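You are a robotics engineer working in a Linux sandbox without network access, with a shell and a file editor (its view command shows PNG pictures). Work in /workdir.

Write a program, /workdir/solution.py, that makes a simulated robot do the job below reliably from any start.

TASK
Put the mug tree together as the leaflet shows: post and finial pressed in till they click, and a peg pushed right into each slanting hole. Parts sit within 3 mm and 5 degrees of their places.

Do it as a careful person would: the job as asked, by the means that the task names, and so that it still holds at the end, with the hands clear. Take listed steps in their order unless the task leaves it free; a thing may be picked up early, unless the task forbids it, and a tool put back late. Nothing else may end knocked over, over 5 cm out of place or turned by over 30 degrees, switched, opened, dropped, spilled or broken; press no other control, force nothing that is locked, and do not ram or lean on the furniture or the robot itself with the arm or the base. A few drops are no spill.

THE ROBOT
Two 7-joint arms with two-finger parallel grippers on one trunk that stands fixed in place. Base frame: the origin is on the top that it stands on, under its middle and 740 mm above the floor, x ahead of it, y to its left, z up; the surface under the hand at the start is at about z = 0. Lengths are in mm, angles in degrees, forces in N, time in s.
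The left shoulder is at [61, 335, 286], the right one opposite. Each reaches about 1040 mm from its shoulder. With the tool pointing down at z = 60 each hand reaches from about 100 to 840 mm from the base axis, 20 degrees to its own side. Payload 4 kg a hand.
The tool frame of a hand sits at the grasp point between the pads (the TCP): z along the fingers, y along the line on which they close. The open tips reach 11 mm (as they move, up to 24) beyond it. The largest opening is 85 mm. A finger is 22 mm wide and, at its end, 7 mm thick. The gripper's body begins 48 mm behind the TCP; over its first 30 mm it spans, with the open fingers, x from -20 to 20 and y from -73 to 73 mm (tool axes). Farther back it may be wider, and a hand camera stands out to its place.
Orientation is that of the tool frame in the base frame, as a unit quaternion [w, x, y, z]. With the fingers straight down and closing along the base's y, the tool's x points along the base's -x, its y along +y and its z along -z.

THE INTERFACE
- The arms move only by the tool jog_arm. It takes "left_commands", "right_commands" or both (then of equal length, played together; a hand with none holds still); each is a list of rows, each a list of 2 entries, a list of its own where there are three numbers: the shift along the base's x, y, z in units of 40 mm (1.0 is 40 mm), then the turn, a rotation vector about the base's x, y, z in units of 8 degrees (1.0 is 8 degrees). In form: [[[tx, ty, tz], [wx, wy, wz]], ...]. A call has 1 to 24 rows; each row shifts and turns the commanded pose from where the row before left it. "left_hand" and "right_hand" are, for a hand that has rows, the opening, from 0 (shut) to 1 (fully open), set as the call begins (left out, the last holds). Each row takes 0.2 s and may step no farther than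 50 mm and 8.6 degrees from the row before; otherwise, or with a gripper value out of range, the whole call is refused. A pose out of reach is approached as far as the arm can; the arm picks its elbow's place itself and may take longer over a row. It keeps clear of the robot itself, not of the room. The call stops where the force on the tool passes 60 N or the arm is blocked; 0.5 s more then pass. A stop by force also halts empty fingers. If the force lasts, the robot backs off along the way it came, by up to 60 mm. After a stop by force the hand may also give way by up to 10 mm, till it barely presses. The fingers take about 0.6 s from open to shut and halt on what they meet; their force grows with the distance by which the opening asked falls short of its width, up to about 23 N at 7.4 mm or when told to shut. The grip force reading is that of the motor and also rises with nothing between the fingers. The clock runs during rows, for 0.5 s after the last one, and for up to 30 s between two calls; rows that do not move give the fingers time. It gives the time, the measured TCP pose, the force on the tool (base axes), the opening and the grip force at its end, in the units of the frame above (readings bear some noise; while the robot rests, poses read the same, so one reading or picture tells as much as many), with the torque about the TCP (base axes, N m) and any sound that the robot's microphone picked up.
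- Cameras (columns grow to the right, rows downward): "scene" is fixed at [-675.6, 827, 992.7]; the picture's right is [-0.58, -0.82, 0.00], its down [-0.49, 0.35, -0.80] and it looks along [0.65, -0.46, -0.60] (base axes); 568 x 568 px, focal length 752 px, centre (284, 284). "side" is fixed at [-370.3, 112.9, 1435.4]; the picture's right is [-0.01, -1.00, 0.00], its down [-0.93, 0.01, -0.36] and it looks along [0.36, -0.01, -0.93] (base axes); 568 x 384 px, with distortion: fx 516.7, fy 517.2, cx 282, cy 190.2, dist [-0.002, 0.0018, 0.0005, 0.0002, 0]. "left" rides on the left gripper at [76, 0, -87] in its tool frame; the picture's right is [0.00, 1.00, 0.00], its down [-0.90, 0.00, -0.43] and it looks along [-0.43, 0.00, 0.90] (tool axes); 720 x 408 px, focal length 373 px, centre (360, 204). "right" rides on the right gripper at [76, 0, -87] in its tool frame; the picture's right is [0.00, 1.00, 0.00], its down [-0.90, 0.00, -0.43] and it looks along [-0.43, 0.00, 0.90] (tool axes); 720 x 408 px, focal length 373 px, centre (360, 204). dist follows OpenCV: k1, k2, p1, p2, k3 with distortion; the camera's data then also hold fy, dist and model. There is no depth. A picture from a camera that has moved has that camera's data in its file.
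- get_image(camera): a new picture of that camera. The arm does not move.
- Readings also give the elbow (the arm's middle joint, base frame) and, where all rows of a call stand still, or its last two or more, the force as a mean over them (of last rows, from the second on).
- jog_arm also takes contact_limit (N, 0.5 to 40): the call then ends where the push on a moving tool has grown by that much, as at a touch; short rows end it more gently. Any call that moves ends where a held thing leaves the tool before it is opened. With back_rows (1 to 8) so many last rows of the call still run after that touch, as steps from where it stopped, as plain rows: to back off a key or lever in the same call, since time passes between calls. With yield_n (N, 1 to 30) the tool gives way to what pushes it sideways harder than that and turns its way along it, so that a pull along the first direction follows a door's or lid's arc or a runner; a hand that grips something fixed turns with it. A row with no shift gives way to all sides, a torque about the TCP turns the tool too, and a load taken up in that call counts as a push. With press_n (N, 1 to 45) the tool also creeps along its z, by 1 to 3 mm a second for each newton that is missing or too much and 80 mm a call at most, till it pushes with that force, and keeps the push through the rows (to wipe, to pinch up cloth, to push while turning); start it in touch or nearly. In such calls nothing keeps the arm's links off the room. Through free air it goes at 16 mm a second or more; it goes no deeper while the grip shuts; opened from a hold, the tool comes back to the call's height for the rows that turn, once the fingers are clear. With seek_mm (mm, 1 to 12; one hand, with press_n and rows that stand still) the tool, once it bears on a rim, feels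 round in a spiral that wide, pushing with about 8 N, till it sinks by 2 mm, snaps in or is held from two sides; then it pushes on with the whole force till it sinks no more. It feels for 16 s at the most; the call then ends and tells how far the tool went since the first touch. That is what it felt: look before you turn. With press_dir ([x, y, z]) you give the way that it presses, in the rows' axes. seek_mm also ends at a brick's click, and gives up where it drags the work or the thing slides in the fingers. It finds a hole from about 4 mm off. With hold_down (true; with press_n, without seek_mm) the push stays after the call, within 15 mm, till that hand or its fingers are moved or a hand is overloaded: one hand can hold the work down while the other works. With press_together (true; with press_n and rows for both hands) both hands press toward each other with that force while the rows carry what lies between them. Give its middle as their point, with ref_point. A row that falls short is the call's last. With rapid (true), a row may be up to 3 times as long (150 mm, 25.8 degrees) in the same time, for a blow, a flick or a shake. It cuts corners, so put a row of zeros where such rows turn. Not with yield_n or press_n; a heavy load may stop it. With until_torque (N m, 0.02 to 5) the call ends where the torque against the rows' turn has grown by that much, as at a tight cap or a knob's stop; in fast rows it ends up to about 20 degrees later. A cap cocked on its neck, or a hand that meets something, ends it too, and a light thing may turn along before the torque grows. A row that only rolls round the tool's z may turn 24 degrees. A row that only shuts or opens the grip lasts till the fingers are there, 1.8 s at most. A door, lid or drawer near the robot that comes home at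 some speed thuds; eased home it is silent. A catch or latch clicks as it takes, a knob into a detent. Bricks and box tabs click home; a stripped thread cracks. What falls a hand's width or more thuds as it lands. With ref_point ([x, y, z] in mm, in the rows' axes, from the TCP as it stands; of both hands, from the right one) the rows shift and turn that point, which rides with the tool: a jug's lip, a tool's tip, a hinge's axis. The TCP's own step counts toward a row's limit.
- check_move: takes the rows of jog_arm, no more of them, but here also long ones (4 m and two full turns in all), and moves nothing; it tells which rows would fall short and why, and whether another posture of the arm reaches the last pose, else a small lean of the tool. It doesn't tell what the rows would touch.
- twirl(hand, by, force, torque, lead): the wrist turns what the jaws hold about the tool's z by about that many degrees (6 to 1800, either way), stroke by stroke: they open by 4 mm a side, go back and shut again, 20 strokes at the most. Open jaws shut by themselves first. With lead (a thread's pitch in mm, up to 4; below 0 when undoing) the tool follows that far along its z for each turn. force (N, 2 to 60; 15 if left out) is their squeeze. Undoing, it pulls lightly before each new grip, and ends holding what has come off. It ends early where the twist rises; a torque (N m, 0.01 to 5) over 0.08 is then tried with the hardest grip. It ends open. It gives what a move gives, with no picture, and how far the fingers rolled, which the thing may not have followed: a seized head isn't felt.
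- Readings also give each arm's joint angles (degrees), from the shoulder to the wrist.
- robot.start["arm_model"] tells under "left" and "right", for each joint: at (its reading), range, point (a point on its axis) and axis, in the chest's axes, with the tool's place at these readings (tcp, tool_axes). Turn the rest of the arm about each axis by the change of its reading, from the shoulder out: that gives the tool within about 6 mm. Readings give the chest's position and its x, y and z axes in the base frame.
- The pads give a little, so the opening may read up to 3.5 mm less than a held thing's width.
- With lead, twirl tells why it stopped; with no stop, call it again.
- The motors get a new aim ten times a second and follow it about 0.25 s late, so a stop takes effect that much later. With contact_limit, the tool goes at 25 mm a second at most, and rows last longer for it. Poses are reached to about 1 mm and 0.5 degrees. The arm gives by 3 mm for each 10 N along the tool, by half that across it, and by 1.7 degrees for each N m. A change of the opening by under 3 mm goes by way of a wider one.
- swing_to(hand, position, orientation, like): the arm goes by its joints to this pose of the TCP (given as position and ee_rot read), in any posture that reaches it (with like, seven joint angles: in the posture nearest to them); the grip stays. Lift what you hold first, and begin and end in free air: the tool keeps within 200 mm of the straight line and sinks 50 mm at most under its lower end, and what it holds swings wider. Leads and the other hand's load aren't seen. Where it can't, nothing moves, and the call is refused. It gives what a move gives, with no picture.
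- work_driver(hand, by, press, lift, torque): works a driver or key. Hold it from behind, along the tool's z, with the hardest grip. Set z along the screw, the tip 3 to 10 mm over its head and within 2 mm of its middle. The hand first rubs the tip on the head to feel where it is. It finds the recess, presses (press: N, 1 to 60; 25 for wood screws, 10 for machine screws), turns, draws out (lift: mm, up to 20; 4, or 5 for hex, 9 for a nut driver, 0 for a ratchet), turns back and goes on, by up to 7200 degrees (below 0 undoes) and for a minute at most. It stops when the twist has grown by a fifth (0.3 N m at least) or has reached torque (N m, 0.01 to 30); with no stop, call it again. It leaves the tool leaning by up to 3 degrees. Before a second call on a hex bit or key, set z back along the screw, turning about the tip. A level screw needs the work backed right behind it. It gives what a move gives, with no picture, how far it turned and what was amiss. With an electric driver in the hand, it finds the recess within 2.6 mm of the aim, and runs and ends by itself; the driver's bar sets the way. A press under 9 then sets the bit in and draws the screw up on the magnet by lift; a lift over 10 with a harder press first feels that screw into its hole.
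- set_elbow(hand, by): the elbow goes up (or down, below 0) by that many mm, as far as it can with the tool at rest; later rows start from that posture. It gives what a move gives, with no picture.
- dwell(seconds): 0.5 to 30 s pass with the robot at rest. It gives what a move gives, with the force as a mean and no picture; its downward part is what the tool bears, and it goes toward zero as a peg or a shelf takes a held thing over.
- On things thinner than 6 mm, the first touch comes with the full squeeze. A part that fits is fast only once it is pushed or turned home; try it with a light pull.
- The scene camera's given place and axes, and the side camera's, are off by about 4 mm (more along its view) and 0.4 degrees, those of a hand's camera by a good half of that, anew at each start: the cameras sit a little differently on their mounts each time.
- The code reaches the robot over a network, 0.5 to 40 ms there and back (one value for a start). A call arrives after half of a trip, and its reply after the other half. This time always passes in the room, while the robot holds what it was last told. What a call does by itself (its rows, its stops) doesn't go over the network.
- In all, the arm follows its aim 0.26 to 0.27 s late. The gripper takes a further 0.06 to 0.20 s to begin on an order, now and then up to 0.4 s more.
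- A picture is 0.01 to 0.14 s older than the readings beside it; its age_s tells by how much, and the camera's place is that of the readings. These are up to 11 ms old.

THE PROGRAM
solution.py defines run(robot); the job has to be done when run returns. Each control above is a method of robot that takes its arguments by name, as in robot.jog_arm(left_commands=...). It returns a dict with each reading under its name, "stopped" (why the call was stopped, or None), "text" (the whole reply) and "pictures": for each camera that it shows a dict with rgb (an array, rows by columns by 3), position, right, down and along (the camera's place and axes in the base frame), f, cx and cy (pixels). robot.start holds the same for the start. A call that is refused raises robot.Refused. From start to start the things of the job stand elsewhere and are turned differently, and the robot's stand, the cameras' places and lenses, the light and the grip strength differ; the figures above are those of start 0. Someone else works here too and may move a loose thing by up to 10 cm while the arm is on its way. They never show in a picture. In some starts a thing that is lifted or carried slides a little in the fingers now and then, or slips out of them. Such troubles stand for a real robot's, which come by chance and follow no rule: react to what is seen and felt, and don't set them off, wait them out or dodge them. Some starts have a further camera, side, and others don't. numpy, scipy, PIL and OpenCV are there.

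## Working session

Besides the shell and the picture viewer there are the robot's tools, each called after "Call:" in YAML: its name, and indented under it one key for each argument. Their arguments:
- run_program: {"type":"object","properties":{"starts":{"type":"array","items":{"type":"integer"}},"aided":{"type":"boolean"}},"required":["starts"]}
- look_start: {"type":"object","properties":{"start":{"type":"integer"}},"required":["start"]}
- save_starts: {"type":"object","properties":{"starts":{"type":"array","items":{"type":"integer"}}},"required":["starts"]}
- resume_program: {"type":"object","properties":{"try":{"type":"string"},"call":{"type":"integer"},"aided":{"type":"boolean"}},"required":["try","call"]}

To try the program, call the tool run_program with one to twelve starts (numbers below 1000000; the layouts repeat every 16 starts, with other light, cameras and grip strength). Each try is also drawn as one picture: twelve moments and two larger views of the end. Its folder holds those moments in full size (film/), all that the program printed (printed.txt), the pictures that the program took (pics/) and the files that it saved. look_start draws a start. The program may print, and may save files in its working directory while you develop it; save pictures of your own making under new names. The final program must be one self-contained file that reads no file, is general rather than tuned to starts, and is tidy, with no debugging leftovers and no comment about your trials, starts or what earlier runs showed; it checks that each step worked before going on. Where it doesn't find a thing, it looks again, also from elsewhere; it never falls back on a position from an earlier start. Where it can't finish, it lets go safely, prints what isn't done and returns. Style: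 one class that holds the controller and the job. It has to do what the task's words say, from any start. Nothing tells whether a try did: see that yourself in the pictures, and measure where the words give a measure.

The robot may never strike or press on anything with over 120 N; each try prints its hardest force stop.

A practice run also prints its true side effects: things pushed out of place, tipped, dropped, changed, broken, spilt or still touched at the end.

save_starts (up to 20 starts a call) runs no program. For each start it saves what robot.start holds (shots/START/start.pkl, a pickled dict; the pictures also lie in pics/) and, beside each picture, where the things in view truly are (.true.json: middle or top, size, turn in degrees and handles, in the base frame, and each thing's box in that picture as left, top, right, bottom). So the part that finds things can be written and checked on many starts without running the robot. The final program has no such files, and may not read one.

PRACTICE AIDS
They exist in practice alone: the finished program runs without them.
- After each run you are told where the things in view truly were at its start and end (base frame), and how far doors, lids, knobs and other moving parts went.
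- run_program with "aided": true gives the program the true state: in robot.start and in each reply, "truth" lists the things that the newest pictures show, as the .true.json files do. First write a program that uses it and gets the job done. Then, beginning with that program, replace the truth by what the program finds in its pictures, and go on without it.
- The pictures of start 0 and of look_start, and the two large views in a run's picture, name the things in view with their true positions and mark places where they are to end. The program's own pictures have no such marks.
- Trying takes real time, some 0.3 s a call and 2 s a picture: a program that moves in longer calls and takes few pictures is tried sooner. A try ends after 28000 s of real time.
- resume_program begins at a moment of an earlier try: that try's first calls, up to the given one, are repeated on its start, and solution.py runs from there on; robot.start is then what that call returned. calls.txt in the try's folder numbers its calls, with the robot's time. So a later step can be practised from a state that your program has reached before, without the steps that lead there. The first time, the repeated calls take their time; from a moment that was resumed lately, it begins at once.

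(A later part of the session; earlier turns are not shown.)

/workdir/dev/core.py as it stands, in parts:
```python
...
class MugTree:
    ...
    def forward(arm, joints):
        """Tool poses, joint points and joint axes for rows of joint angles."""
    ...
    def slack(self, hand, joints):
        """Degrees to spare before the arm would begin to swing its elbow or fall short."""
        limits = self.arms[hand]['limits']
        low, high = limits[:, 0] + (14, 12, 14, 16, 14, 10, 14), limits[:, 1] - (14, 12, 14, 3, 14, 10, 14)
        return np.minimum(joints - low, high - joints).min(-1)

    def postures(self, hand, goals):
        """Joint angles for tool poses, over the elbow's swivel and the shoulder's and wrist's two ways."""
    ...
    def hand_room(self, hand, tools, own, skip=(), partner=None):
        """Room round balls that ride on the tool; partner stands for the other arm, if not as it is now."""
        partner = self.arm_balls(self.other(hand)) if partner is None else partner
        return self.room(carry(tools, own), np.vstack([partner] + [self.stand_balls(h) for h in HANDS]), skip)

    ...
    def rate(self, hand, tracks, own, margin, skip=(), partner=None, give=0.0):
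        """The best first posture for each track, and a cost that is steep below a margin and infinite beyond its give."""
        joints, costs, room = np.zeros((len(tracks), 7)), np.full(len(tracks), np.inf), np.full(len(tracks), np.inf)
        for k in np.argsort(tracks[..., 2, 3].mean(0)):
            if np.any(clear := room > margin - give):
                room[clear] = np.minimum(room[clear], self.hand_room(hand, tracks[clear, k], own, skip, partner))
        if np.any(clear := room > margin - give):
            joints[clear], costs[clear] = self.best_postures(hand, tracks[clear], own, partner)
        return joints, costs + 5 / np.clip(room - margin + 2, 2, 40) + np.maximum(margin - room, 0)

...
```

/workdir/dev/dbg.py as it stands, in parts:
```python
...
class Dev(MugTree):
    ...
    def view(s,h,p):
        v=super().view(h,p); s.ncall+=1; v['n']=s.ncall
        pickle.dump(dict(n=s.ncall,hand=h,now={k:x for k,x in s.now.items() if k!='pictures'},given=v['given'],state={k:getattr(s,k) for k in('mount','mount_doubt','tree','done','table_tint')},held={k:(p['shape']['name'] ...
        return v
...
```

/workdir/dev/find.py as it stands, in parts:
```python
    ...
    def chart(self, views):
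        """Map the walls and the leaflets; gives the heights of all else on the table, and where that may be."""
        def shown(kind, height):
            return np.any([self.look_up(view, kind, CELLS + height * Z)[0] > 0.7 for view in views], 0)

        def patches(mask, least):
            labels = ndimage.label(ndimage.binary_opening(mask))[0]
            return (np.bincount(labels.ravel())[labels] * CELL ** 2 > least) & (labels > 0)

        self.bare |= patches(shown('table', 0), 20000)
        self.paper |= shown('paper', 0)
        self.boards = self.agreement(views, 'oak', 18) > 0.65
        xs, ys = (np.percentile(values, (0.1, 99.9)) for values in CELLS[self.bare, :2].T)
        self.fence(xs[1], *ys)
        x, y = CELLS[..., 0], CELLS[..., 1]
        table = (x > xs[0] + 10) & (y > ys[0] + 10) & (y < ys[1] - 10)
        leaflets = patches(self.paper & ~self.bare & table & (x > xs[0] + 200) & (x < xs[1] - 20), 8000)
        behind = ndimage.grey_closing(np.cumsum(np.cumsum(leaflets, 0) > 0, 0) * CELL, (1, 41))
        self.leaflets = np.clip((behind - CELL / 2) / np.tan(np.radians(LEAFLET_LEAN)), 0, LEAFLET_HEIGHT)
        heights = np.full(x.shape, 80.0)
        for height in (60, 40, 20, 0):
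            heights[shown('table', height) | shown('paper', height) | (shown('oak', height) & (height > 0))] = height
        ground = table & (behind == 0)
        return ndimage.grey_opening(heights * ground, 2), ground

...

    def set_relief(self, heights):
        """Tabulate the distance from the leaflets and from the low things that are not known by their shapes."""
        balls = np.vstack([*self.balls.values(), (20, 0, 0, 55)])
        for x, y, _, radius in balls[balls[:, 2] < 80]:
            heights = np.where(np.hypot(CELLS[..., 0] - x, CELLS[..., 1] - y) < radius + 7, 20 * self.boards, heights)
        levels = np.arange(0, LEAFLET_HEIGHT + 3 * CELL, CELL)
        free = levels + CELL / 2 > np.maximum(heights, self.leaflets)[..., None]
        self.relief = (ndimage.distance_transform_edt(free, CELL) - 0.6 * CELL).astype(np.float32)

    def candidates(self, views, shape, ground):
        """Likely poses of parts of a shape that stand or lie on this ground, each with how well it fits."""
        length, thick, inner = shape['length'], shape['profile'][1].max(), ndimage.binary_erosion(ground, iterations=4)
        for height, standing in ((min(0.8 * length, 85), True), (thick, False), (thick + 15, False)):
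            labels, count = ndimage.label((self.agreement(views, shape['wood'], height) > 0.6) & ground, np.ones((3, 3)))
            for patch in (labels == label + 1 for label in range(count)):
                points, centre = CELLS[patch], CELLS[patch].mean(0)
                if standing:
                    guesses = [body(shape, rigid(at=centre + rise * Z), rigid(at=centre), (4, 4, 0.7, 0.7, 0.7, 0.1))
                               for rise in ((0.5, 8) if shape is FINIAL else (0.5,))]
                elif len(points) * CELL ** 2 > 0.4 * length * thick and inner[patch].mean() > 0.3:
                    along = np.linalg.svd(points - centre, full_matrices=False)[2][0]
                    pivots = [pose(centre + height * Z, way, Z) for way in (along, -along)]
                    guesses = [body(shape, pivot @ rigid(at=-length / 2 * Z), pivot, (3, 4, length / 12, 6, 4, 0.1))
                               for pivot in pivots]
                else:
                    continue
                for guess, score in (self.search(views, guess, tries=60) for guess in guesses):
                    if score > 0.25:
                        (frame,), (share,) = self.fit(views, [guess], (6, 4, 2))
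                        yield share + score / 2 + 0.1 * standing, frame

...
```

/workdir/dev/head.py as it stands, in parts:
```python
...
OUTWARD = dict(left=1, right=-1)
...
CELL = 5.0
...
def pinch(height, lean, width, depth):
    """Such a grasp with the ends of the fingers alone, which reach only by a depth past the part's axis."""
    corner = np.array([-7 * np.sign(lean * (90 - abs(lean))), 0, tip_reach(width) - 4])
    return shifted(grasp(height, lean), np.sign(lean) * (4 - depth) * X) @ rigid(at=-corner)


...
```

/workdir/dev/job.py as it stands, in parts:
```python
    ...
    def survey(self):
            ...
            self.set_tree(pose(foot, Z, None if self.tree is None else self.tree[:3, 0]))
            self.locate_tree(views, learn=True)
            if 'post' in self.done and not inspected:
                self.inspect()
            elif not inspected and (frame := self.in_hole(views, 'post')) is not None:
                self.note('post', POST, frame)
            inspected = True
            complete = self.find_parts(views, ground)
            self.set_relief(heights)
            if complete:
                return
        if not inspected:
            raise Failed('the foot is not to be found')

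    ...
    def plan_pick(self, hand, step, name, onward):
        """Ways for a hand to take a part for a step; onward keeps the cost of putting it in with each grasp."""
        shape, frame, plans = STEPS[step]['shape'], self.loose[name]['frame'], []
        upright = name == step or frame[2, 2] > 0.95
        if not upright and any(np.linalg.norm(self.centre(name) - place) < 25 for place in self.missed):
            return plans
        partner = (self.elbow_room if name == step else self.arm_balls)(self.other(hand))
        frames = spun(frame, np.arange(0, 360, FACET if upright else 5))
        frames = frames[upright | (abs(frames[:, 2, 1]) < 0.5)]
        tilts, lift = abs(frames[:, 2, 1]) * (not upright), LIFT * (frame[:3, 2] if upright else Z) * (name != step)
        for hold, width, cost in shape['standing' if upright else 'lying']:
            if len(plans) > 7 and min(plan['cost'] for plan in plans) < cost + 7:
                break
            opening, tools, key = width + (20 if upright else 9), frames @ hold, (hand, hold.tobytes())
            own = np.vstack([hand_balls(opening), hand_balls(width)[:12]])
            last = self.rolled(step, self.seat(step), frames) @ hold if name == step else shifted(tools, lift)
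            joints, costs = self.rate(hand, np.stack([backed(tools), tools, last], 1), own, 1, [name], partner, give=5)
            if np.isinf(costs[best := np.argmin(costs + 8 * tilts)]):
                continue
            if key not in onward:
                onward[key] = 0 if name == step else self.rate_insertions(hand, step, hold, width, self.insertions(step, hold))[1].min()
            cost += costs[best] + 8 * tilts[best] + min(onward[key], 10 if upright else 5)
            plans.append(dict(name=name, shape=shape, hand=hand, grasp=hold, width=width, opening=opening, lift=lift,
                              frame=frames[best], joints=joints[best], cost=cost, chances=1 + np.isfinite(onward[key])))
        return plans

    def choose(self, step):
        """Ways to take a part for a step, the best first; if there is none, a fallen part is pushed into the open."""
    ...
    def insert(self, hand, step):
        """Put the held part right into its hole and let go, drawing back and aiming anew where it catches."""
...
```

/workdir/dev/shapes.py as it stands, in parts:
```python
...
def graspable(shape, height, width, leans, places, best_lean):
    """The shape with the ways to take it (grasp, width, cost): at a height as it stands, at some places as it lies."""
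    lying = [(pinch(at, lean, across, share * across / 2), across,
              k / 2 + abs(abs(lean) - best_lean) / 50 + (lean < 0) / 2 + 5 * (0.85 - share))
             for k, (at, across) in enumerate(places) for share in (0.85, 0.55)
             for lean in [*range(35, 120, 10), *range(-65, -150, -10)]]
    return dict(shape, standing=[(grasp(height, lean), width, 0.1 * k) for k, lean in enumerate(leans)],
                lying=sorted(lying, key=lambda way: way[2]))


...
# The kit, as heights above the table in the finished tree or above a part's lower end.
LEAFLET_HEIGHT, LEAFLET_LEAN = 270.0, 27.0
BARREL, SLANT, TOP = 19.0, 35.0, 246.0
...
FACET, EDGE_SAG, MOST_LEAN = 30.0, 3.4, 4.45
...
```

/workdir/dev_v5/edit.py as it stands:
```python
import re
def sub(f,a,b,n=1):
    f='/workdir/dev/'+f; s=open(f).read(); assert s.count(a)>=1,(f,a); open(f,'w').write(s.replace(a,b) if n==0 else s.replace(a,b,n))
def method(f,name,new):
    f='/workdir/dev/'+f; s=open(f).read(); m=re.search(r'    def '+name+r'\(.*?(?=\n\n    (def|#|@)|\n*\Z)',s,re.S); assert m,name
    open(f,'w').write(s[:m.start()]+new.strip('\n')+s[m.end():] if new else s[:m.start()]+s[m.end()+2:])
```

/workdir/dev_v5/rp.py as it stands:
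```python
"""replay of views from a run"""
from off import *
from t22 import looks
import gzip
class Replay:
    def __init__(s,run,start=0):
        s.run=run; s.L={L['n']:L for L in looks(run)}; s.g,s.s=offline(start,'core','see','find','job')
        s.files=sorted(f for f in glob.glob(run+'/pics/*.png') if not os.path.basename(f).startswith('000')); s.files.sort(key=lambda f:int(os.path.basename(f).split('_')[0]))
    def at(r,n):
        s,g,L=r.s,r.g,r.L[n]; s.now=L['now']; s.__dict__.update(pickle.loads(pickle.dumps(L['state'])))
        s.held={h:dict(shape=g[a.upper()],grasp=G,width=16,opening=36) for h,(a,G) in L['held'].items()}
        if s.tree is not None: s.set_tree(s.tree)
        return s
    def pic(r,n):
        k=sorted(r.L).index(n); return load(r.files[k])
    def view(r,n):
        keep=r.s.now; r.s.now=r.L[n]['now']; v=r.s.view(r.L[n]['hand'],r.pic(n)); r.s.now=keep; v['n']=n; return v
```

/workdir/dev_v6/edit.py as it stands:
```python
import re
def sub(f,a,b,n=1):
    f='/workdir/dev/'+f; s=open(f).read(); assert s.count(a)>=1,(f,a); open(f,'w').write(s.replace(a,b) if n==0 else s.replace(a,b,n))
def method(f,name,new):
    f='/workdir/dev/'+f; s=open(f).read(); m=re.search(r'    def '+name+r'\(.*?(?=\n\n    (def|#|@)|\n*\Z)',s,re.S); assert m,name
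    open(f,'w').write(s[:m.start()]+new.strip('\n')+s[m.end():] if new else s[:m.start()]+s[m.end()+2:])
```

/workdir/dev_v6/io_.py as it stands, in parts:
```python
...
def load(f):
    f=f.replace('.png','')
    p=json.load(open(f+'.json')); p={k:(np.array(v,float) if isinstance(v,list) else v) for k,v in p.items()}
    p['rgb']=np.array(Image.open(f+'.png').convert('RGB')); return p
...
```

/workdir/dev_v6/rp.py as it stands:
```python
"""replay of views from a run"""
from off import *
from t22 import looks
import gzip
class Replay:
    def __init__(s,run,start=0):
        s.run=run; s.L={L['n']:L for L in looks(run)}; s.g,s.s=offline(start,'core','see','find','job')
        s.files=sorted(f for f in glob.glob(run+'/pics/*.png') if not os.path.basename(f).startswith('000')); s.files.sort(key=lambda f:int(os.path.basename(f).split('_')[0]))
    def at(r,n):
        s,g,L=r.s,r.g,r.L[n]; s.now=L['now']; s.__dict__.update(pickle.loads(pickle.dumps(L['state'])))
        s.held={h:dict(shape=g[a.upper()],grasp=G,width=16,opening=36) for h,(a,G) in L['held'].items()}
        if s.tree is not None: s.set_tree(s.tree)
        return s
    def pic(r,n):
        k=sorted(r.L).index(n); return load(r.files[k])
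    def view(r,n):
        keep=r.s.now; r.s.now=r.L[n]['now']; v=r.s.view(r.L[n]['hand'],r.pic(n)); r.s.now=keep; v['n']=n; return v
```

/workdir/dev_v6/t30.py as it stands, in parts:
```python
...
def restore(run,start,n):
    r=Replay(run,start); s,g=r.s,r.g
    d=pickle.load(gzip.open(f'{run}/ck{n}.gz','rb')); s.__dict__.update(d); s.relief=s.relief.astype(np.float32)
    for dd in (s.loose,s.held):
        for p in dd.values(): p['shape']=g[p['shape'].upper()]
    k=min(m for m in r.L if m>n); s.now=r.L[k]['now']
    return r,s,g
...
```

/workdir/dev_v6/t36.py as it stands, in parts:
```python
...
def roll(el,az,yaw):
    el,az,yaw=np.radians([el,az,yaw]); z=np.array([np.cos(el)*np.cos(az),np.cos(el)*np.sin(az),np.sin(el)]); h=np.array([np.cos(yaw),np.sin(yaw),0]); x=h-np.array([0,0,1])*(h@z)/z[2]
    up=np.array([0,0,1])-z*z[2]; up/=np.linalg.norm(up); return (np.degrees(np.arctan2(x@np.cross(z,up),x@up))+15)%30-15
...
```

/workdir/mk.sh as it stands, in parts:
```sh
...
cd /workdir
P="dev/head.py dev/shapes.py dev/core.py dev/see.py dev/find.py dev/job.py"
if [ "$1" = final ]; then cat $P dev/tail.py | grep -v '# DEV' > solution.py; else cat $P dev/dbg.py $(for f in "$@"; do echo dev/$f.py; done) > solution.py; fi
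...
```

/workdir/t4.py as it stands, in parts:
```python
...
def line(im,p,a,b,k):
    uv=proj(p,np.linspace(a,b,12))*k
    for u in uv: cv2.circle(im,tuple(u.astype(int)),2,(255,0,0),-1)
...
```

View /tmp/a.png

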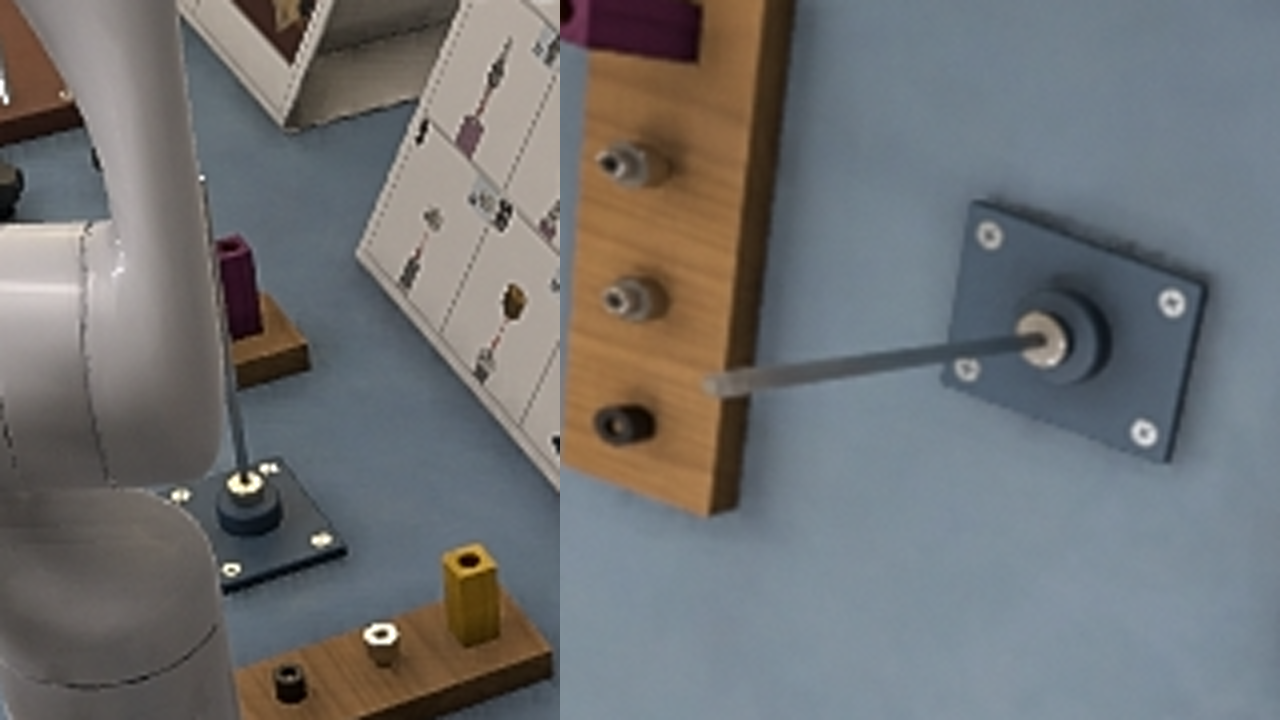

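```bash
cd /workdir && cp -r dev dev_v7 && cd dev && python3 - <<'E'
import sys
sys.path.insert(0,'/workdir/dev')
from edit import *
sub('find.py','''    def set_relief(self, heights):''','''    def fence_verges(self):
        """Keep high over the table on both sides of the kit, where other work has rods too thin to be mapped."""
        ys = np.concatenate([self.tree[1, 3] + (-200, 200), *(self.balls[name][:, 1] for name in self.loose)])
        for name, side in OUTWARD.items():
            self.solids[name + ' verge'] = np.array([[0, -side, 0, -max(side * ys) - 180], [0, 0, 1, VERGE_HEIGHT]])

    def set_relief(self, heights):''')
sub('job.py','''            self.set_relief(heights)
''','''            self.set_relief(heights)
            self.fence_verges()
''')
sub('shapes.py','LEAFLET_HEIGHT, LEAFLET_LEAN = 270.0, 27.0','LEAFLET_HEIGHT, LEAFLET_LEAN, VERGE_HEIGHT = 270.0, 27.0, 230.0')
sub('job.py','''np.arange(0, 360, FACET if upright else 5))
        frames = frames[upright | (abs(frames[:, 2, 1]) < 0.5)]''','''np.arange(0, 360, FACET if upright else 6))
        frames = frames[upright | (abs(frames[:, 2, 1]) < 0.72)]''')
sub('job.py','''            if np.isinf(costs[best := np.argmin(costs + 8 * tilts)]):
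                continue''','''            costs += tilts * 130 / width
            if np.isinf(costs[best := costs.argmin()]):
                continue''')
sub('job.py','cost += costs[best] + 8 * tilts[best] + min(','cost += costs[best] + min(')
sub('core.py','+ np.maximum(margin - room, 0)','+ 2 * np.maximum(margin - room, 0)')
sub('shapes.py','''k / 2 + abs(abs(lean) - best_lean) / 50 + (lean < 0) / 2 + 5 * (0.85 - share))
             for k, (at, across) in enumerate(places) for share in (0.85, 0.55)
''','''k / 2 + abs(abs(lean) - best_lean) / 50 + (lean < 0) / 2 + 18 / depth - 2)
             for k, (at, across) in enumerate(places) for depth in np.minimum((0.425 * across, 0.275 * across), (13, 8.5))
''')
sub('shapes.py','pinch(at, lean, across, share * across / 2)','pinch(at, lean, across, depth)')
sub('find.py','ndimage.binary_erosion(ground, iterations=4)','ndimage.binary_erosion(ground, iterations=2)')
E
cat > t44.py <<'E'
from t30 import *
for st,ck,run in ((3,41,'037_start67'),(3,199,'037_start67'),(5,41,'037_start69')):
    run='/workdir/runs/'+run
    if st==5: ck=int(sorted(int(os.path.basename(f)[2:-3]) for f in glob.glob(run+'/ck*.gz'))[0])
    r,s,g=restore(run,st,ck); X,Y,Z=g['X'],g['Y'],g['Z']; s.missed=[]
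    for hd in g['HANDS']:
        tools=np.array([g['pose']((280,s.tree[1,3]+g['OUTWARD'][hd]*360,470),-Z,g['bearing'](a)) for a in range(0,360,45)]); i,j=s.postures(hd,tools); q=j[s.slack(hd,j).argmax()]; T=s.forward(s.arms[hd],q[None])[0][0]
        x,y,z,w=Rotation.from_matrix(T[:3,:3]).as_quat(); s.now=dict(s.now); s.now.update({hd+'_position':T[:3,3],hd+'_ee_rot':[w,x,y,z],hd+'_joint angles':q,hd+'_opening':85})
    s.fence_verges(); t=time.time(); P=s.choose('post'); print(run,ck,f'{time.time()-t:.1f}s',len(P))
    for p in P[:6]:
        T=p['frame']@p['grasp']; own=np.vstack([g['hand_balls'](p['opening']),g['hand_balls'](p['width'])[:12]]); B=g['carry'](T,own)
        tips=g['carry'](p['grasp'],g['hand_balls'](38)[:12])
        # true leaflet of layout 3
        n=np.array([-np.cos(np.radians(6))*0.891,np.sin(np.radians(6))*0.891,0.454]); d=((B[:,:3]-(372,76,0))@n-B[:,3]).min()
        print('  ',p['hand'],round(p['cost'],1),'lean',int(np.degrees(np.arccos(-p['grasp'][2,2]))),'tilt',int(np.degrees(np.arcsin(p['frame'][2,1]))),'ch',p['chances'],'T',T[:3,3].round(),T[:3,2].round(2),'room',s.hand_room(p['hand'],T[None],own,[p['name']]).round(1),'leaflet',d.round(1),'table',(B[:,2]-B[:,3]).min().round(1),'depth',(abs(tips[:,0]*np.sign(tips[:,0].mean()))*0+ -tips[:,0]*np.sign(p['grasp'][0,3])+4).max().round(1))
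E
python3 t44.py
```

```text
/workdir/runs/037_start67 41 2.2s 16
   right 4.8 lean 65 tilt 11 ch 2 T [349.  65.  31.] [ 0.15 -0.45 -0.88] room [3.4] leaflet -2.7 table 3.9 depth 13.0
   right 5.0 lean 75 tilt 11 ch 2 T [349.  62.  31.] [ 0.17 -0.29 -0.94] room [2.4] leaflet -2.7 table 3.9 depth 13.0
   right 5.1 lean 55 tilt 11 ch 2 T [350.  69.  30.] [ 0.12 -0.6  -0.79] room [3.3] leaflet -2.8 table 3.9 depth 13.0
   left 5.2 lean 65 tilt 5 ch 2 T [350.  65.  31.] [ 0.05 -0.44 -0.89] room [2.] leaflet -3.7 table 6.1 depth 13.0
   right 5.4 lean 65 tilt -11 ch 2 T [349.  65.  31.] [ 0.15 -0.45 -0.88] room [3.2] leaflet -2.7 table 4.2 depth 13.0
   left 5.6 lean 55 tilt 5 ch 2 T [351.  69.  30.] [ 0.03 -0.59 -0.81] room [1.1] leaflet -3.8 table 6.1 depth 13.0
/workdir/runs/037_start67 199 3.2s 22
   right 5.2 lean 65 tilt 12 ch 2 T [341. -91.  31.] [ 0.17 -0.44 -0.88] room [2.9] leaflet -10.1 table 3.8 depth 13.0
   left 6.5 lean 55 tilt 18 ch 2 T [340. -88.  30.] [ 0.22 -0.6  -0.77] room [1.4] leaflet -8.9 table 1.4 depth 13.0
   left 7.5 lean 75 tilt 6 ch 1 T [342. -95.  31.] [ 0.09 -0.28 -0.96] room [2.8] leaflet -11.0 table 5.9 depth 13.0
   left 8.2 lean 65 tilt 12 ch 1 T [341. -91.  31.] [ 0.17 -0.44 -0.88] room [2.9] leaflet -10.1 table 3.8 depth 13.0
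   right 12.3 lean 75 tilt 24 ch 2 T [342. -43.  29.] [ 0.38 -0.29 -0.88] room [-1.8] leaflet -5.1 table -1.5 depth 13.0
   right 12.5 lean 65 tilt 24 ch 2 T [342. -39.  29.] [ 0.35 -0.45 -0.82] room [-1.8] leaflet -5.1 table -1.6 depth 13.0
/workdir/runs/037_start69 39 2.7s 16
   right 5.0 lean 55 tilt 0 ch 2 T [159. -12.  31.] [-0.01 -0.59 -0.81] room [6.6] leaflet 157.4 table 8.4 depth 13.0
   left 5.8 lean 75 tilt 0 ch 2 T [159. -18.  31.] [-0.01 -0.28 -0.96] room [8.4] leaflet 158.5 table 8.4 depth 13.0
   right 6.0 lean 45 tilt -5 ch 2 T [160.  -8.  29.] [-0.09 -0.72 -0.69] room [1.9] leaflet 149.5 table 6.6 depth 13.0
   right 6.7 lean 75 tilt 0 ch 1 T [159. -18.  31.] [-0.01 -0.28 -0.96] room [8.4] leaflet 158.5 table 8.4 depth 13.0
   left 6.9 lean 85 tilt 0 ch 1 T [159. -21.  30.] [-0.   -0.11 -0.99] room [8.4] leaflet 158.2 table 8.4 depth 13.0
   right 6.9 lean 65 tilt 0 ch 1 T [159. -15.  31.] [-0.01 -0.44 -0.9 ] room [7.7] leaflet 158.5 table 8.4 depth 13.0
```

```bash
cd /workdir/dev && cat > t45.py <<'E'
import glob,gzip,pickle,json,os,numpy as np
from scipy import ndimage
np.set_printoptions(precision=1,suppress=True,linewidth=200)
for run in sorted(glob.glob('/workdir/runs/03[4-7]_start*')):
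    lay=int(run.split('start')[1])%16
    cks=sorted(int(os.path.basename(f)[2:-3]) for f in glob.glob(run+'/ck*.gz'))
    if not cks: continue
    d=pickle.load(gzip.open(f'{run}/ck{cks[0]}.gz','rb')); R=d['relief'].astype(np.float32)
    T=[t for f in glob.glob(f'/workdir/shots/{lay}/pics/*.true.json') for t in json.load(open(f)) if t['name']=='leaflet' and abs(t['centre'][1]-d['tree'][1,3])<200]
    if not T: continue
    t=T[0]; a=np.radians(t['yaw']+90); f=np.array([np.cos(a),np.sin(a),0]); sd=np.array([-np.sin(a),np.cos(a),0]); base=np.array(t['centre'])*(1,1,0)-96.5*f
    n=-f*np.cos(np.radians(27))+np.array([0,0,np.sin(np.radians(27))]); up=f*np.sin(np.radians(27))+np.array([0,0,np.cos(np.radians(27))])
    o=[]
    for h in (8,20,60,200):
        P=base+np.linspace(-180,180,73)[:,None]*sd+h*up+6*n
        v=ndimage.map_coordinates(R,((P-(-100,-1150,0))/5).T,order=1)-6; o.append(np.percentile(v,(10,50,90,100)))
    print(run[-11:],lay,*o)
E
python3 t45.py
```

```text
Traceback (most recent call last):
  File "/workdir/dev/t45.py", line 9, in <module>
    T=[t for f in glob.glob(f'/workdir/shots/{lay}/pics/*.true.json') for t in json.load(open(f)) if t['name']=='leaflet' and abs(t['centre'][1]-d['tree'][1,3])<200]
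                                                                                                     ~^^^^^^^^
TypeError: string indices must be integers, not 'str'
```

```bash
cd /workdir/dev && sed -i "s/for t in json.load(open(f)) if/for t in json.load(open(f))['things'] if/" t45.py && python3 t45.py
```

```text
034_start12 12 [-1.1  1.9  3.7  4.6] [-1.3  1.8  3.6  4.5] [-1.6  0.9  2.7  3.6] [-0.6  1.8  3.6  4.6]
034_start13 13 [-9.   0.9  3.8  4.5] [-8.6  0.8  3.5  4.4] [-8.5  0.   2.3  3.4] [-6.1  0.3  2.7  3.5]
034_start14 14 [0.1 1.9 3.7 4.8] [-0.1  1.8  3.6  4.6] [-0.8  1.   2.7  3.6] [0.1 1.8 3.6 4.5]
/034_start3 3 [ 1.3  6.9 31.4 39.3] [-2.   3.9 29.  34. ] [ 1.  13.  26.9 36.7] [35.7 96.9 96.9 96.9]
/034_start5 5 [-0.1  1.4  2.9  3.4] [-0.4  1.2  2.8  3.2] [-1.   0.4  1.9  2.4] [-0.   1.3  2.8  3.3]
/034_start6 6 [-1.2  0.6  2.2  3.3] [-1.4  0.4  2.1  3.1] [-1.6 -0.3  1.2  2.3] [-1.   0.5  2.   3.2]
/034_start8 8 [-1.6  0.4  2.8  3.3] [-1.9  0.2  2.7  3.1] [-1.9 -0.5  1.8  2.3] [-1.2  0.5  2.8  3.3]
/034_start9 9 [-1.8 -1.8  2.7  2.7] [-2.  -2.   2.6  2.6] [-2.  -2.   1.7  1.7] [-1.3 -1.3  2.8  2.8]
035_start32 0 [-0.6  0.7  2.1  2.5] [-0.8  0.5  1.9  2.1] [-1.4 -0.2  1.   1.4] [-0.8  0.3  1.6  1.8]
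035_start33 1 [1.3 2.9 4.6 5.4] [1.1 2.8 4.3 5.4] [0.3 1.8 3.4 4.6] [1.2 2.6 4.2 5.4]
035_start34 2 [ 2.7  4.2  8.5 28.8] [ 2.4  4.   7.9 25.7] [1.4 2.8 5.4 9.2] [ 1.4  2.8  4.8 22.9]
035_start36 4 [-1.7  1.4  3.6  4.8] [-1.9  1.1  3.6  4.6] [-1.9  0.2  2.7  3.7] [-1.4  1.   3.3  4.5]
035_start39 7 [1.2 3.1 4.7 5.5] [1.1 2.8 4.6 5.4] [0.1 1.9 3.5 4.2] [0.4 2.2 4.  4.6]
035_start42 10 [-4.1  3.9  5.4  6.4] [-4.2  3.7  5.3  6.1] [-3.   2.6  4.   5.2] [-1.7  2.6  4.4  5.1]
035_start43 11 [3.4 4.7 6.3 6.7] [3.2 4.6 6.1 6.6] [2.4 3.8 5.2 5.8] [3.2 4.5 6.  6.6]
035_start63 15 [1.6 2.6 3.9 4.6] [1.3 2.4 3.6 4.5] [0.2 1.2 2.6 3.2] [0.5 1.4 2.7 3.5]
036_start48 0 [0.9 2.1 3.4 4. ] [0.7 1.9 3.2 3.6] [-0.2  1.   2.3  2.9] [0.5 1.7 3.  3.3]
036_start49 1 [-0.4  1.3  3.   4.2] [-0.6  1.2  2.8  4. ] [-1.1  0.3  1.9  2.8] [-0.4  1.   2.5  3.7]
036_start50 2 [-8.5  2.1  3.8  4.4] [-4.   1.8  3.5  4.4] [-0.8  0.8  2.3  3. ] [-0.5  1.   2.4  3.4]
036_start51 3 [0.6 3.4 6.7 7.9] [-0.1  3.1  6.7  7.9] [0.1 2.7 6.1 7.1] [0.7 3.5 7.  8.1]
036_start52 4 [1.  2.5 4.  4.8] [0.6 2.2 3.9 4.6] [-0.1  1.3  2.8  3.4] [0.5 1.9 3.5 4.2]
036_start54 6 [1.1 2.7 4.3 5.6] [0.9 2.6 4.1 5.5] [0.  1.6 3.2 4.6] [1.  2.6 4.1 5.5]
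036_start59 11 [1.9 3.  4.7 5.3] [1.7 2.9 4.5 4.9] [0.7 2.1 3.3 4.1] [1.4 2.7 4.3 4.8]
036_start61 13 [-0.3  7.5 10.3 12.4] [-0.5  7.5 10.2 12.2] [-0.9  6.6  9.9 12. ] [ 1.   7.3 10.3 12.3]
037_start64 0 [2.8 4.1 5.5 6.2] [2.5 4.  5.4 5.9] [1.7 2.9 4.5 5.1] [2.3 3.7 5.1 5.8]
037_start67 3 [-9.   1.9  5.7  7.9] [-8.9  0.9  5.6  7.6] [-9.   1.4  5.4  7.8] [-8.9  2.4  6.3  8.9]
037_start69 5 [-0.5  1.6  3.5  4. ] [-0.7  1.4  3.4  3.8] [-1.2  0.6  2.5  3. ] [-0.2  1.5  3.4  3.9]
037_start72 8 [3.4 5.6 7.3 7.7] [3.3 5.5 7.2 7.7] [2.4 4.7 6.6 7.1] [3.5 5.8 7.9 8.4]
037_start74 10 [-8.9  3.1  4.7  5.5] [-8.4  2.7  4.4  4.9] [-7.2  1.8  3.3  4.1] [-4.6  1.9  3.3  3.9]
037_start76 12 [2.7 5.  7.  8.2] [2.6 4.9 7.  8.1] [1.7 4.1 6.3 7.6] [2.7 5.1 7.3 8.6]
```

```bash
cd /workdir/dev && python3 - <<'E'
import sys
sys.path.insert(0,'/workdir/dev')
from edit import *
sub('find.py','''        behind = ndimage.grey_closing(np.cumsum(np.cumsum(leaflets, 0) > 0, 0) * CELL, (1, 41))
''','''        behind = ndimage.grey_closing(np.cumsum(np.cumsum(np.roll(leaflets, -1, 0), 0) > 0, 0) * CELL, (1, 61))
''')
E
cat > t44.py <<'E'
from t30 import *
import json
def park(s,g):
    Z=g['Z']
    for hd in g['HANDS']:
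        tools=np.array([g['pose']((280,s.tree[1,3]+g['OUTWARD'][hd]*360,470),-Z,g['bearing'](a)) for a in range(0,360,45)]); i,j=s.postures(hd,tools); q=j[s.slack(hd,j).argmax()]; T=s.forward(s.arms[hd],q[None])[0][0]
        x,y,z,w=Rotation.from_matrix(T[:3,:3]).as_quat(); s.now=dict(s.now); s.now.update({hd+'_position':T[:3,3],hd+'_ee_rot':[w,x,y,z],hd+'_joint angles':q,hd+'_opening':85})
for run in ('030_start3','034_start3','036_start51','037_start67','034_start9','034_start5'):
    lay=int(run.split('start')[1])%16; run='/workdir/runs/'+run
    ck=int(sorted(int(os.path.basename(f)[2:-3]) for f in glob.glob(run+'/ck*.gz'))[0])
    r,s,g=restore(run,lay,ck); X,Y,Z=g['X'],g['Y'],g['Z']; s.missed=[]; s.balls['mast']=g['MugTree'](s.robot).balls['mast']
    views=[r.view(n) for n in sorted(r.L) if n<=ck]; s.bare[:]=False; s.paper[:]=False; s.chart(views[:2])
    h,gr=s.chart(views); s.set_relief(h); park(s,g)
    t=[t for f in glob.glob(f'/workdir/shots/{lay}/pics/*.true.json') for t in json.load(open(f))['things'] if t['name']=='leaflet' and abs(t['centre'][1]-s.tree[1,3])<200][0]
    a=np.radians(t['yaw']+90); f=np.array([np.cos(a),np.sin(a),0]); sd=np.array([-np.sin(a),np.cos(a),0]); base=np.array(t['centre'])*(1,1,0)-97.5*f
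    n=-f*np.cos(np.radians(27))+np.array([0,0,np.sin(np.radians(27))]); up=f*np.sin(np.radians(27))+np.array([0,0,np.cos(np.radians(27))])
    P=base+np.linspace(-200,200,21)[:,None]*sd+20*up+6*n
    print(run[-11:],(g['ndimage'].map_coordinates(s.relief,((P-(-100,-1150,0))/5).T,order=1)-6).round().astype(int))
    s.fence_verges(); t=time.time(); P=s.choose('post'); print(f'{time.time()-t:.1f}s',len(P))
    for p in P[:4]:
        T=p['frame']@p['grasp']; own=np.vstack([g['hand_balls'](p['opening']),g['hand_balls'](p['width'])[:12]]); B=g['carry'](T,own)
        tips=g['carry'](p['grasp'],g['hand_balls'](38)[:12]); d=((B[:,:3]-base)@n-B[:,3]).min()
        print('  ',p['hand'],round(p['cost'],1),'lean',int(np.degrees(np.arccos(-p['grasp'][2,2]))),'tilt',int(np.degrees(np.arcsin(p['frame'][2,1]))),'ch',p['chances'],'T',T[:3,3].round(),T[:3,2].round(2),'room',s.hand_room(p['hand'],T[None],own,[p['name']]).round(1),'leaflet',d.round(1),'table',(B[:,2]-B[:,3]).min().round(1),'depth',(-tips[:,0]*np.sign(p['grasp'][0,3])+4).max().round(1))
E
python3 t44.py
```

```text
/030_start3 [-1  2  0  4  5  3 10  8  6  5  3  1 -1 -3 -5 -7 -8 -9 -9 -9 -9]
2.1s 16
   right 5.2 lean 75 tilt 11 ch 2 T [350.  64.  31.] [ 0.17 -0.29 -0.94] room [2.] leaflet -7.2 table 3.7 depth 13.0
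   right 5.4 lean 65 tilt 11 ch 2 T [351.  67.  31.] [ 0.15 -0.45 -0.88] room [2.] leaflet -7.2 table 3.7 depth 13.0
   right 5.7 lean 75 tilt -11 ch 2 T [350.  64.  31.] [ 0.17 -0.29 -0.94] room [2.] leaflet -7.2 table 4.1 depth 13.0
   right 5.8 lean 55 tilt 11 ch 2 T [351.  70.  30.] [ 0.12 -0.6  -0.79] room [1.9] leaflet -7.3 table 3.7 depth 13.0
/034_start3 [25 22 20 18 26 29 10  0 -3  1  0 -4 -2 -1  5 20 31 13  3 -5 -7]
1.7s 16
   right 4.9 lean 65 tilt 5 ch 2 T [346.  16.  31.] [ 0.05 -0.44 -0.9 ] room [3.1] leaflet -7.9 table 6.4 depth 13.0
   left 5.6 lean 55 tilt 11 ch 2 T [346.  19.  31.] [ 0.12 -0.6  -0.79] room [4.2] leaflet -7.0 table 4.2 depth 13.0
   left 7.2 lean 85 tilt 5 ch 1 T [346.   9.  31.] [ 0.09 -0.11 -0.99] room [5.6] leaflet -7.8 table 6.4 depth 13.0
   left 7.2 lean 75 tilt 5 ch 1 T [346.  13.  31.] [ 0.08 -0.28 -0.96] room [4.6] leaflet -7.9 table 6.4 depth 13.0
036_start51 [-1  2  4  3  5  3  2  4  2  0 -2 -4 -3 -3  0 -2 -4 -6 -8 -9 -9]
5.6s 44
   right 6.6 lean 65 tilt 24 ch 2 T [346.  68.  34.] [ 0.33 -0.47 -0.82] room [3.3] leaflet 0.0 table 3.3 depth 8.5
   left 7.5 lean 95 tilt 24 ch 2 T [347.  72.  33.] [ 0.41  0.04 -0.91] room [3.4] leaflet 0.1 table 3.4 depth 8.5
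   left 8.1 lean 85 tilt 24 ch 2 T [346.  61.  34.] [ 0.39 -0.14 -0.91] room [1.9] leaflet 0.1 table 3.4 depth 8.5
   left 8.6 lean 45 tilt 12 ch 2 T [350.  74.  34.] [ 0.08 -0.73 -0.68] room [0.4] leaflet -3.7 table 8.2 depth 8.5
037_start67 [-5  2  0  0  1  0  0  8  6  5  3  1 -1 -3 -5 -7 -8 -9 -9 -9 -9]
2.2s 16
   right 4.8 lean 65 tilt 11 ch 2 T [349.  65.  31.] [ 0.15 -0.45 -0.88] room [3.4] leaflet -5.9 table 3.9 depth 13.0
   right 4.9 lean 75 tilt 11 ch 2 T [349.  62.  31.] [ 0.17 -0.29 -0.94] room [2.6] leaflet -5.8 table 3.9 depth 13.0
   right 5.1 lean 55 tilt 11 ch 2 T [350.  69.  30.] [ 0.12 -0.6  -0.79] room [3.3] leaflet -6.0 table 3.9 depth 13.0
   left 5.2 lean 65 tilt 5 ch 2 T [350.  65.  31.] [ 0.05 -0.44 -0.89] room [2.] leaflet -6.9 table 6.1 depth 13.0
/034_start9 [-6 -6 -6 -6 -6 -6 -6 -6 -6 -6 -6 -6 -6 -6 -2 -1 -1 -1 -1 -1 -1]
11.0s 94
   right 8.5 lean 75 tilt 29 ch 2 T [266.  82.  33.] [ 0.49 -0.26 -0.83] room [0.9] leaflet 6.8 table 0.9 depth 8.5
   right 8.8 lean 75 tilt -29 ch 2 T [266.  82.  33.] [ 0.49 -0.26 -0.83] room [0.9] leaflet 6.8 table 0.9 depth 8.5
   right 9.1 lean 85 tilt 29 ch 2 T [266.  79.  33.] [ 0.5  -0.08 -0.86] room [0.9] leaflet 6.8 table 0.9 depth 8.5
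   right 9.2 lean 85 tilt -29 ch 2 T [266.  79.  33.] [ 0.5  -0.08 -0.86] room [0.9] leaflet 6.8 table 0.9 depth 8.5
/034_start5 [-2 -3 -4 -5 -1 -2 -3 -4  0 -1 -2 -3 -4 -5 -6 -7 -8 -9 -9 -9 -9]
2.7s 16
   right 5.1 lean 55 tilt 0 ch 2 T [159. -12.  30.] [-0.01 -0.59 -0.81] room [6.5] leaflet 150.1 table 8.1 depth 13.0
   left 5.5 lean 75 tilt 0 ch 2 T [159. -18.  31.] [-0.01 -0.28 -0.96] room [8.1] leaflet 152.8 table 8.1 depth 13.0
   right 6.3 lean 45 tilt -5 ch 2 T [160.  -9.  29.] [-0.09 -0.72 -0.69] room [1.7] leaflet 141.3 table 6.3 depth 13.0
   left 6.7 lean 85 tilt 0 ch 1 T [159. -21.  30.] [-0.   -0.11 -0.99] room [8.1] leaflet 152.8 table 8.1 depth 13.0
```

```bash
cd /workdir/dev && cat > t46.py <<'E'
from t30 import *
import json
out=[]
for run in ('030_start3','034_start3','036_start51','037_start67','034_start9','036_start61','037_start72','035_start34'):
    lay=int(run.split('start')[1])%16; run='/workdir/runs/'+run
    ck=int(sorted(int(os.path.basename(f)[2:-3]) for f in glob.glob(run+'/ck*.gz'))[0])
    d=pickle.load(gzip.open(f'{run}/ck{ck}.gz','rb'))
    t=[t for f in glob.glob(f'/workdir/shots/{lay}/pics/*.true.json') for t in json.load(open(f))['things'] if t['name']=='leaflet' and abs(t['centre'][1]-d['tree'][1,3])<200][0]
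    a=np.radians(t['yaw']+90); f=np.array([np.cos(a),np.sin(a),0]); sd=np.array([-np.sin(a),np.cos(a),0]); base=np.array(t['centre'])*(1,1,0)-96.5*f
    im=np.dstack([d['bare']*200,d['paper']*200,d['paper']*200]).astype(np.uint8)[70:120,190:320]; im=cv2.resize(im,None,fx=5,fy=5,interpolation=cv2.INTER_NEAREST)
    px=lambda p:(int(round(((p[1]+1150)/5-190+.5)*5)),int(round(((p[0]+100)/5-70+.5)*5)))
    cv2.line(im,px(base-210*sd),px(base+210*sd),(0,0,255)); cv2.putText(im,run[-11:],(5,20),0,0.6,(0,255,0)); out.append(im)
cv2.imwrite('/tmp/a.png',np.vstack([np.hstack(out[i:i+2]) for i in range(0,len(out),2)]))
E
python3 t46.py
```

```text
(no output)
```

View /tmp/a.png

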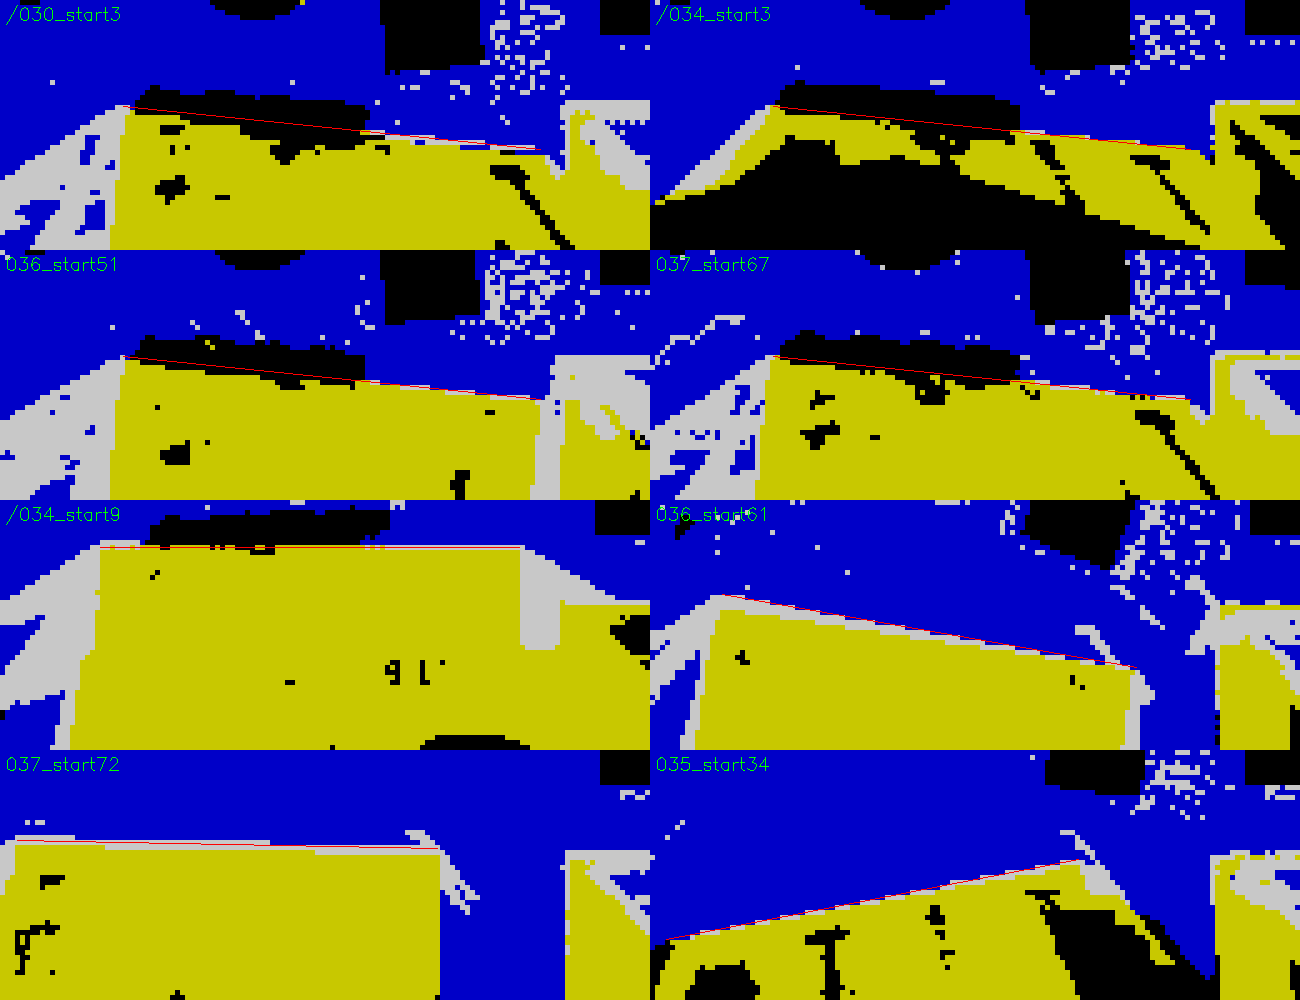

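```bash
cd /workdir/dev && python3 - <<'E'
import sys
sys.path.insert(0,'/workdir/dev')
from edit import *
sub('find.py','''        behind = ndimage.grey_closing(np.cumsum(np.cumsum(np.roll(leaflets, -1, 0), 0) > 0, 0) * CELL, (1, 61))
        self.leaflets = np.clip((behind - CELL / 2) / np.tan(np.radians(LEAFLET_LEAN)), 0, LEAFLET_HEIGHT)
''','''        edge = np.where(leaflets, x, x.max()).min(0)
        plain = (edge == x.max()) | (self.bare & (x == edge - CELL)).any(0)
        edge = ndimage.grey_opening(np.minimum(edge, np.interp(y[0], y[0, plain], edge[plain])), 31)
        behind = np.maximum(x - edge + 1.5 * CELL, 0)
        self.leaflets = np.minimum(behind / np.tan(np.radians(LEAFLET_LEAN)), LEAFLET_HEIGHT)
''')
E
python3 t44.py
```

```text
/030_start3 [-1 -1  0  0 -2 -1 -1  0 -1 -2 -2 -1 -1 -3 -1 -2 -4 -6 -8 -9 -9]
10.1s 106
   right 8.0 lean 75 tilt 29 ch 2 T [345.  64.  33.] [ 0.46 -0.31 -0.83] room [1.] leaflet 1.3 table 1.0 depth 8.5
   right 8.3 lean 65 tilt 29 ch 2 T [346.  68.  34.] [ 0.41 -0.47 -0.78] room [0.9] leaflet 1.2 table 0.9 depth 8.5
   right 8.4 lean 75 tilt -29 ch 2 T [345.  64.  33.] [ 0.46 -0.31 -0.83] room [1.] leaflet 1.3 table 1.0 depth 8.5
   right 8.6 lean 65 tilt -29 ch 2 T [346.  68.  34.] [ 0.41 -0.47 -0.78] room [0.9] leaflet 1.2 table 0.9 depth 8.5
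/034_start3 [25 22 20 18 26 29 10  0 -3  1  0 -4 -2 -1  5 20 31 13  3 -5 -7]
1.8s 16
   right 4.9 lean 65 tilt 5 ch 2 T [346.  16.  31.] [ 0.05 -0.44 -0.9 ] room [3.1] leaflet -7.9 table 6.4 depth 13.0
   left 5.6 lean 55 tilt 11 ch 2 T [346.  19.  31.] [ 0.12 -0.6  -0.79] room [4.2] leaflet -7.0 table 4.2 depth 13.0
   left 7.2 lean 85 tilt 5 ch 1 T [346.   9.  31.] [ 0.09 -0.11 -0.99] room [5.6] leaflet -7.8 table 6.4 depth 13.0
   left 7.2 lean 75 tilt 5 ch 1 T [346.  13.  31.] [ 0.08 -0.28 -0.96] room [4.6] leaflet -7.9 table 6.4 depth 13.0
036_start51 [-1  2  4  3  5  3  2  4  2  0 -2 -4 -3 -3  0 -2 -3 -1 -3  0 -2]
5.4s 44
   right 6.6 lean 65 tilt 24 ch 2 T [346.  68.  34.] [ 0.33 -0.47 -0.82] room [3.3] leaflet 0.0 table 3.3 depth 8.5
   left 7.5 lean 95 tilt 24 ch 2 T [347.  72.  33.] [ 0.41  0.04 -0.91] room [3.4] leaflet 0.1 table 3.4 depth 8.5
   left 8.1 lean 85 tilt 24 ch 2 T [346.  61.  34.] [ 0.39 -0.14 -0.91] room [1.9] leaflet 0.1 table 3.4 depth 8.5
   left 8.5 lean 65 tilt 12 ch 2 T [349.  67.  35.] [ 0.15 -0.45 -0.88] room [0.5] leaflet -3.5 table 8.2 depth 8.5
037_start67 [-5 -3 -5 -3 -4 -3 -3 -2 -2 -2 -2 -1 -1 -3 -5 -7 -8 -9 -9 -9 -9]
13.5s 119
   right 9.5 lean 65 tilt 29 ch 2 T [344.  66.  34.] [ 0.41 -0.47 -0.78] room [0.3] leaflet 2.5 table 1.1 depth 8.5
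   right 9.6 lean 75 tilt 29 ch 2 T [344.  63.  34.] [ 0.46 -0.31 -0.83] room [0.2] leaflet 2.6 table 1.1 depth 8.5
   right 9.8 lean 65 tilt -29 ch 2 T [344.  66.  34.] [ 0.41 -0.47 -0.78] room [0.3] leaflet 2.5 table 1.1 depth 8.5
   right 10.0 lean 75 tilt -29 ch 2 T [344.  63.  34.] [ 0.46 -0.31 -0.83] room [0.2] leaflet 2.6 table 1.1 depth 8.5
/034_start9 [-6 -6 -6 -6 -6 -6 -6 -6 -6 -6 -6 -6 -6 -6 -2 -1 -1 -1 -1 -1 -1]
11.0s 94
   right 8.5 lean 75 tilt 29 ch 2 T [266.  82.  33.] [ 0.49 -0.26 -0.83] room [0.9] leaflet 6.8 table 0.9 depth 8.5
   right 8.8 lean 75 tilt -29 ch 2 T [266.  82.  33.] [ 0.49 -0.26 -0.83] room [0.9] leaflet 6.8 table 0.9 depth 8.5
   right 9.1 lean 85 tilt 29 ch 2 T [266.  79.  33.] [ 0.5  -0.08 -0.86] room [0.9] leaflet 6.8 table 0.9 depth 8.5
   right 9.2 lean 85 tilt -29 ch 2 T [266.  79.  33.] [ 0.5  -0.08 -0.86] room [0.9] leaflet 6.8 table 0.9 depth 8.5
/034_start5 [-2 -3 -4 -5 -1 -2 -3 -4  0 -1 -2 -3 -4  0 -1 -2 -3 -1 -1 -2 -3]
2.6s 16
   right 5.1 lean 55 tilt 0 ch 2 T [159. -12.  30.] [-0.01 -0.59 -0.81] room [6.5] leaflet 150.1 table 8.1 depth 13.0
   left 5.5 lean 75 tilt 0 ch 2 T [159. -18.  31.] [-0.01 -0.28 -0.96] room [8.1] leaflet 152.8 table 8.1 depth 13.0
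   right 6.3 lean 45 tilt -5 ch 2 T [160.  -9.  29.] [-0.09 -0.72 -0.69] room [1.7] leaflet 141.3 table 6.3 depth 13.0
   left 6.7 lean 85 tilt 0 ch 1 T [159. -21.  30.] [-0.   -0.11 -0.99] room [8.1] leaflet 152.8 table 8.1 depth 13.0
```

```bash
cd /workdir/dev && cat > t47.py <<'E'
from t30 import *
run='/workdir/runs/034_start3'; r,s,g=restore(run,3,37)
views=[r.view(n) for n in sorted(r.L) if n<=37]; out=[]
for v in views:
    im=v['rgb'].astype(np.uint8)[...,::-1].copy(); m=np.dstack([v['table'],v['paper'],v['paper']])*200; m[v['sight']<600]/=3
    out.append(cv2.resize(np.hstack([im,m.astype(np.uint8)]),None,fx=.5,fy=.5)); print(v['hand'],v['given'][:3,3].round())
cv2.imwrite('/tmp/a.png',np.vstack([np.hstack(out[i:i+2]) for i in range(0,10,2)]))
E
python3 t47.py
```

```text
left [282. 345. 570.]
right [ 275. -328.  562.]
left [236.  56. 476.]
left [118. 212. 481.]
left [322. 216. 450.]
left [ 197. -123.  492.]
right [ 368. -183.  462.]
right [315. -57. 440.]
right [ 228. -248.  470.]
right [383.   5. 479.]
```

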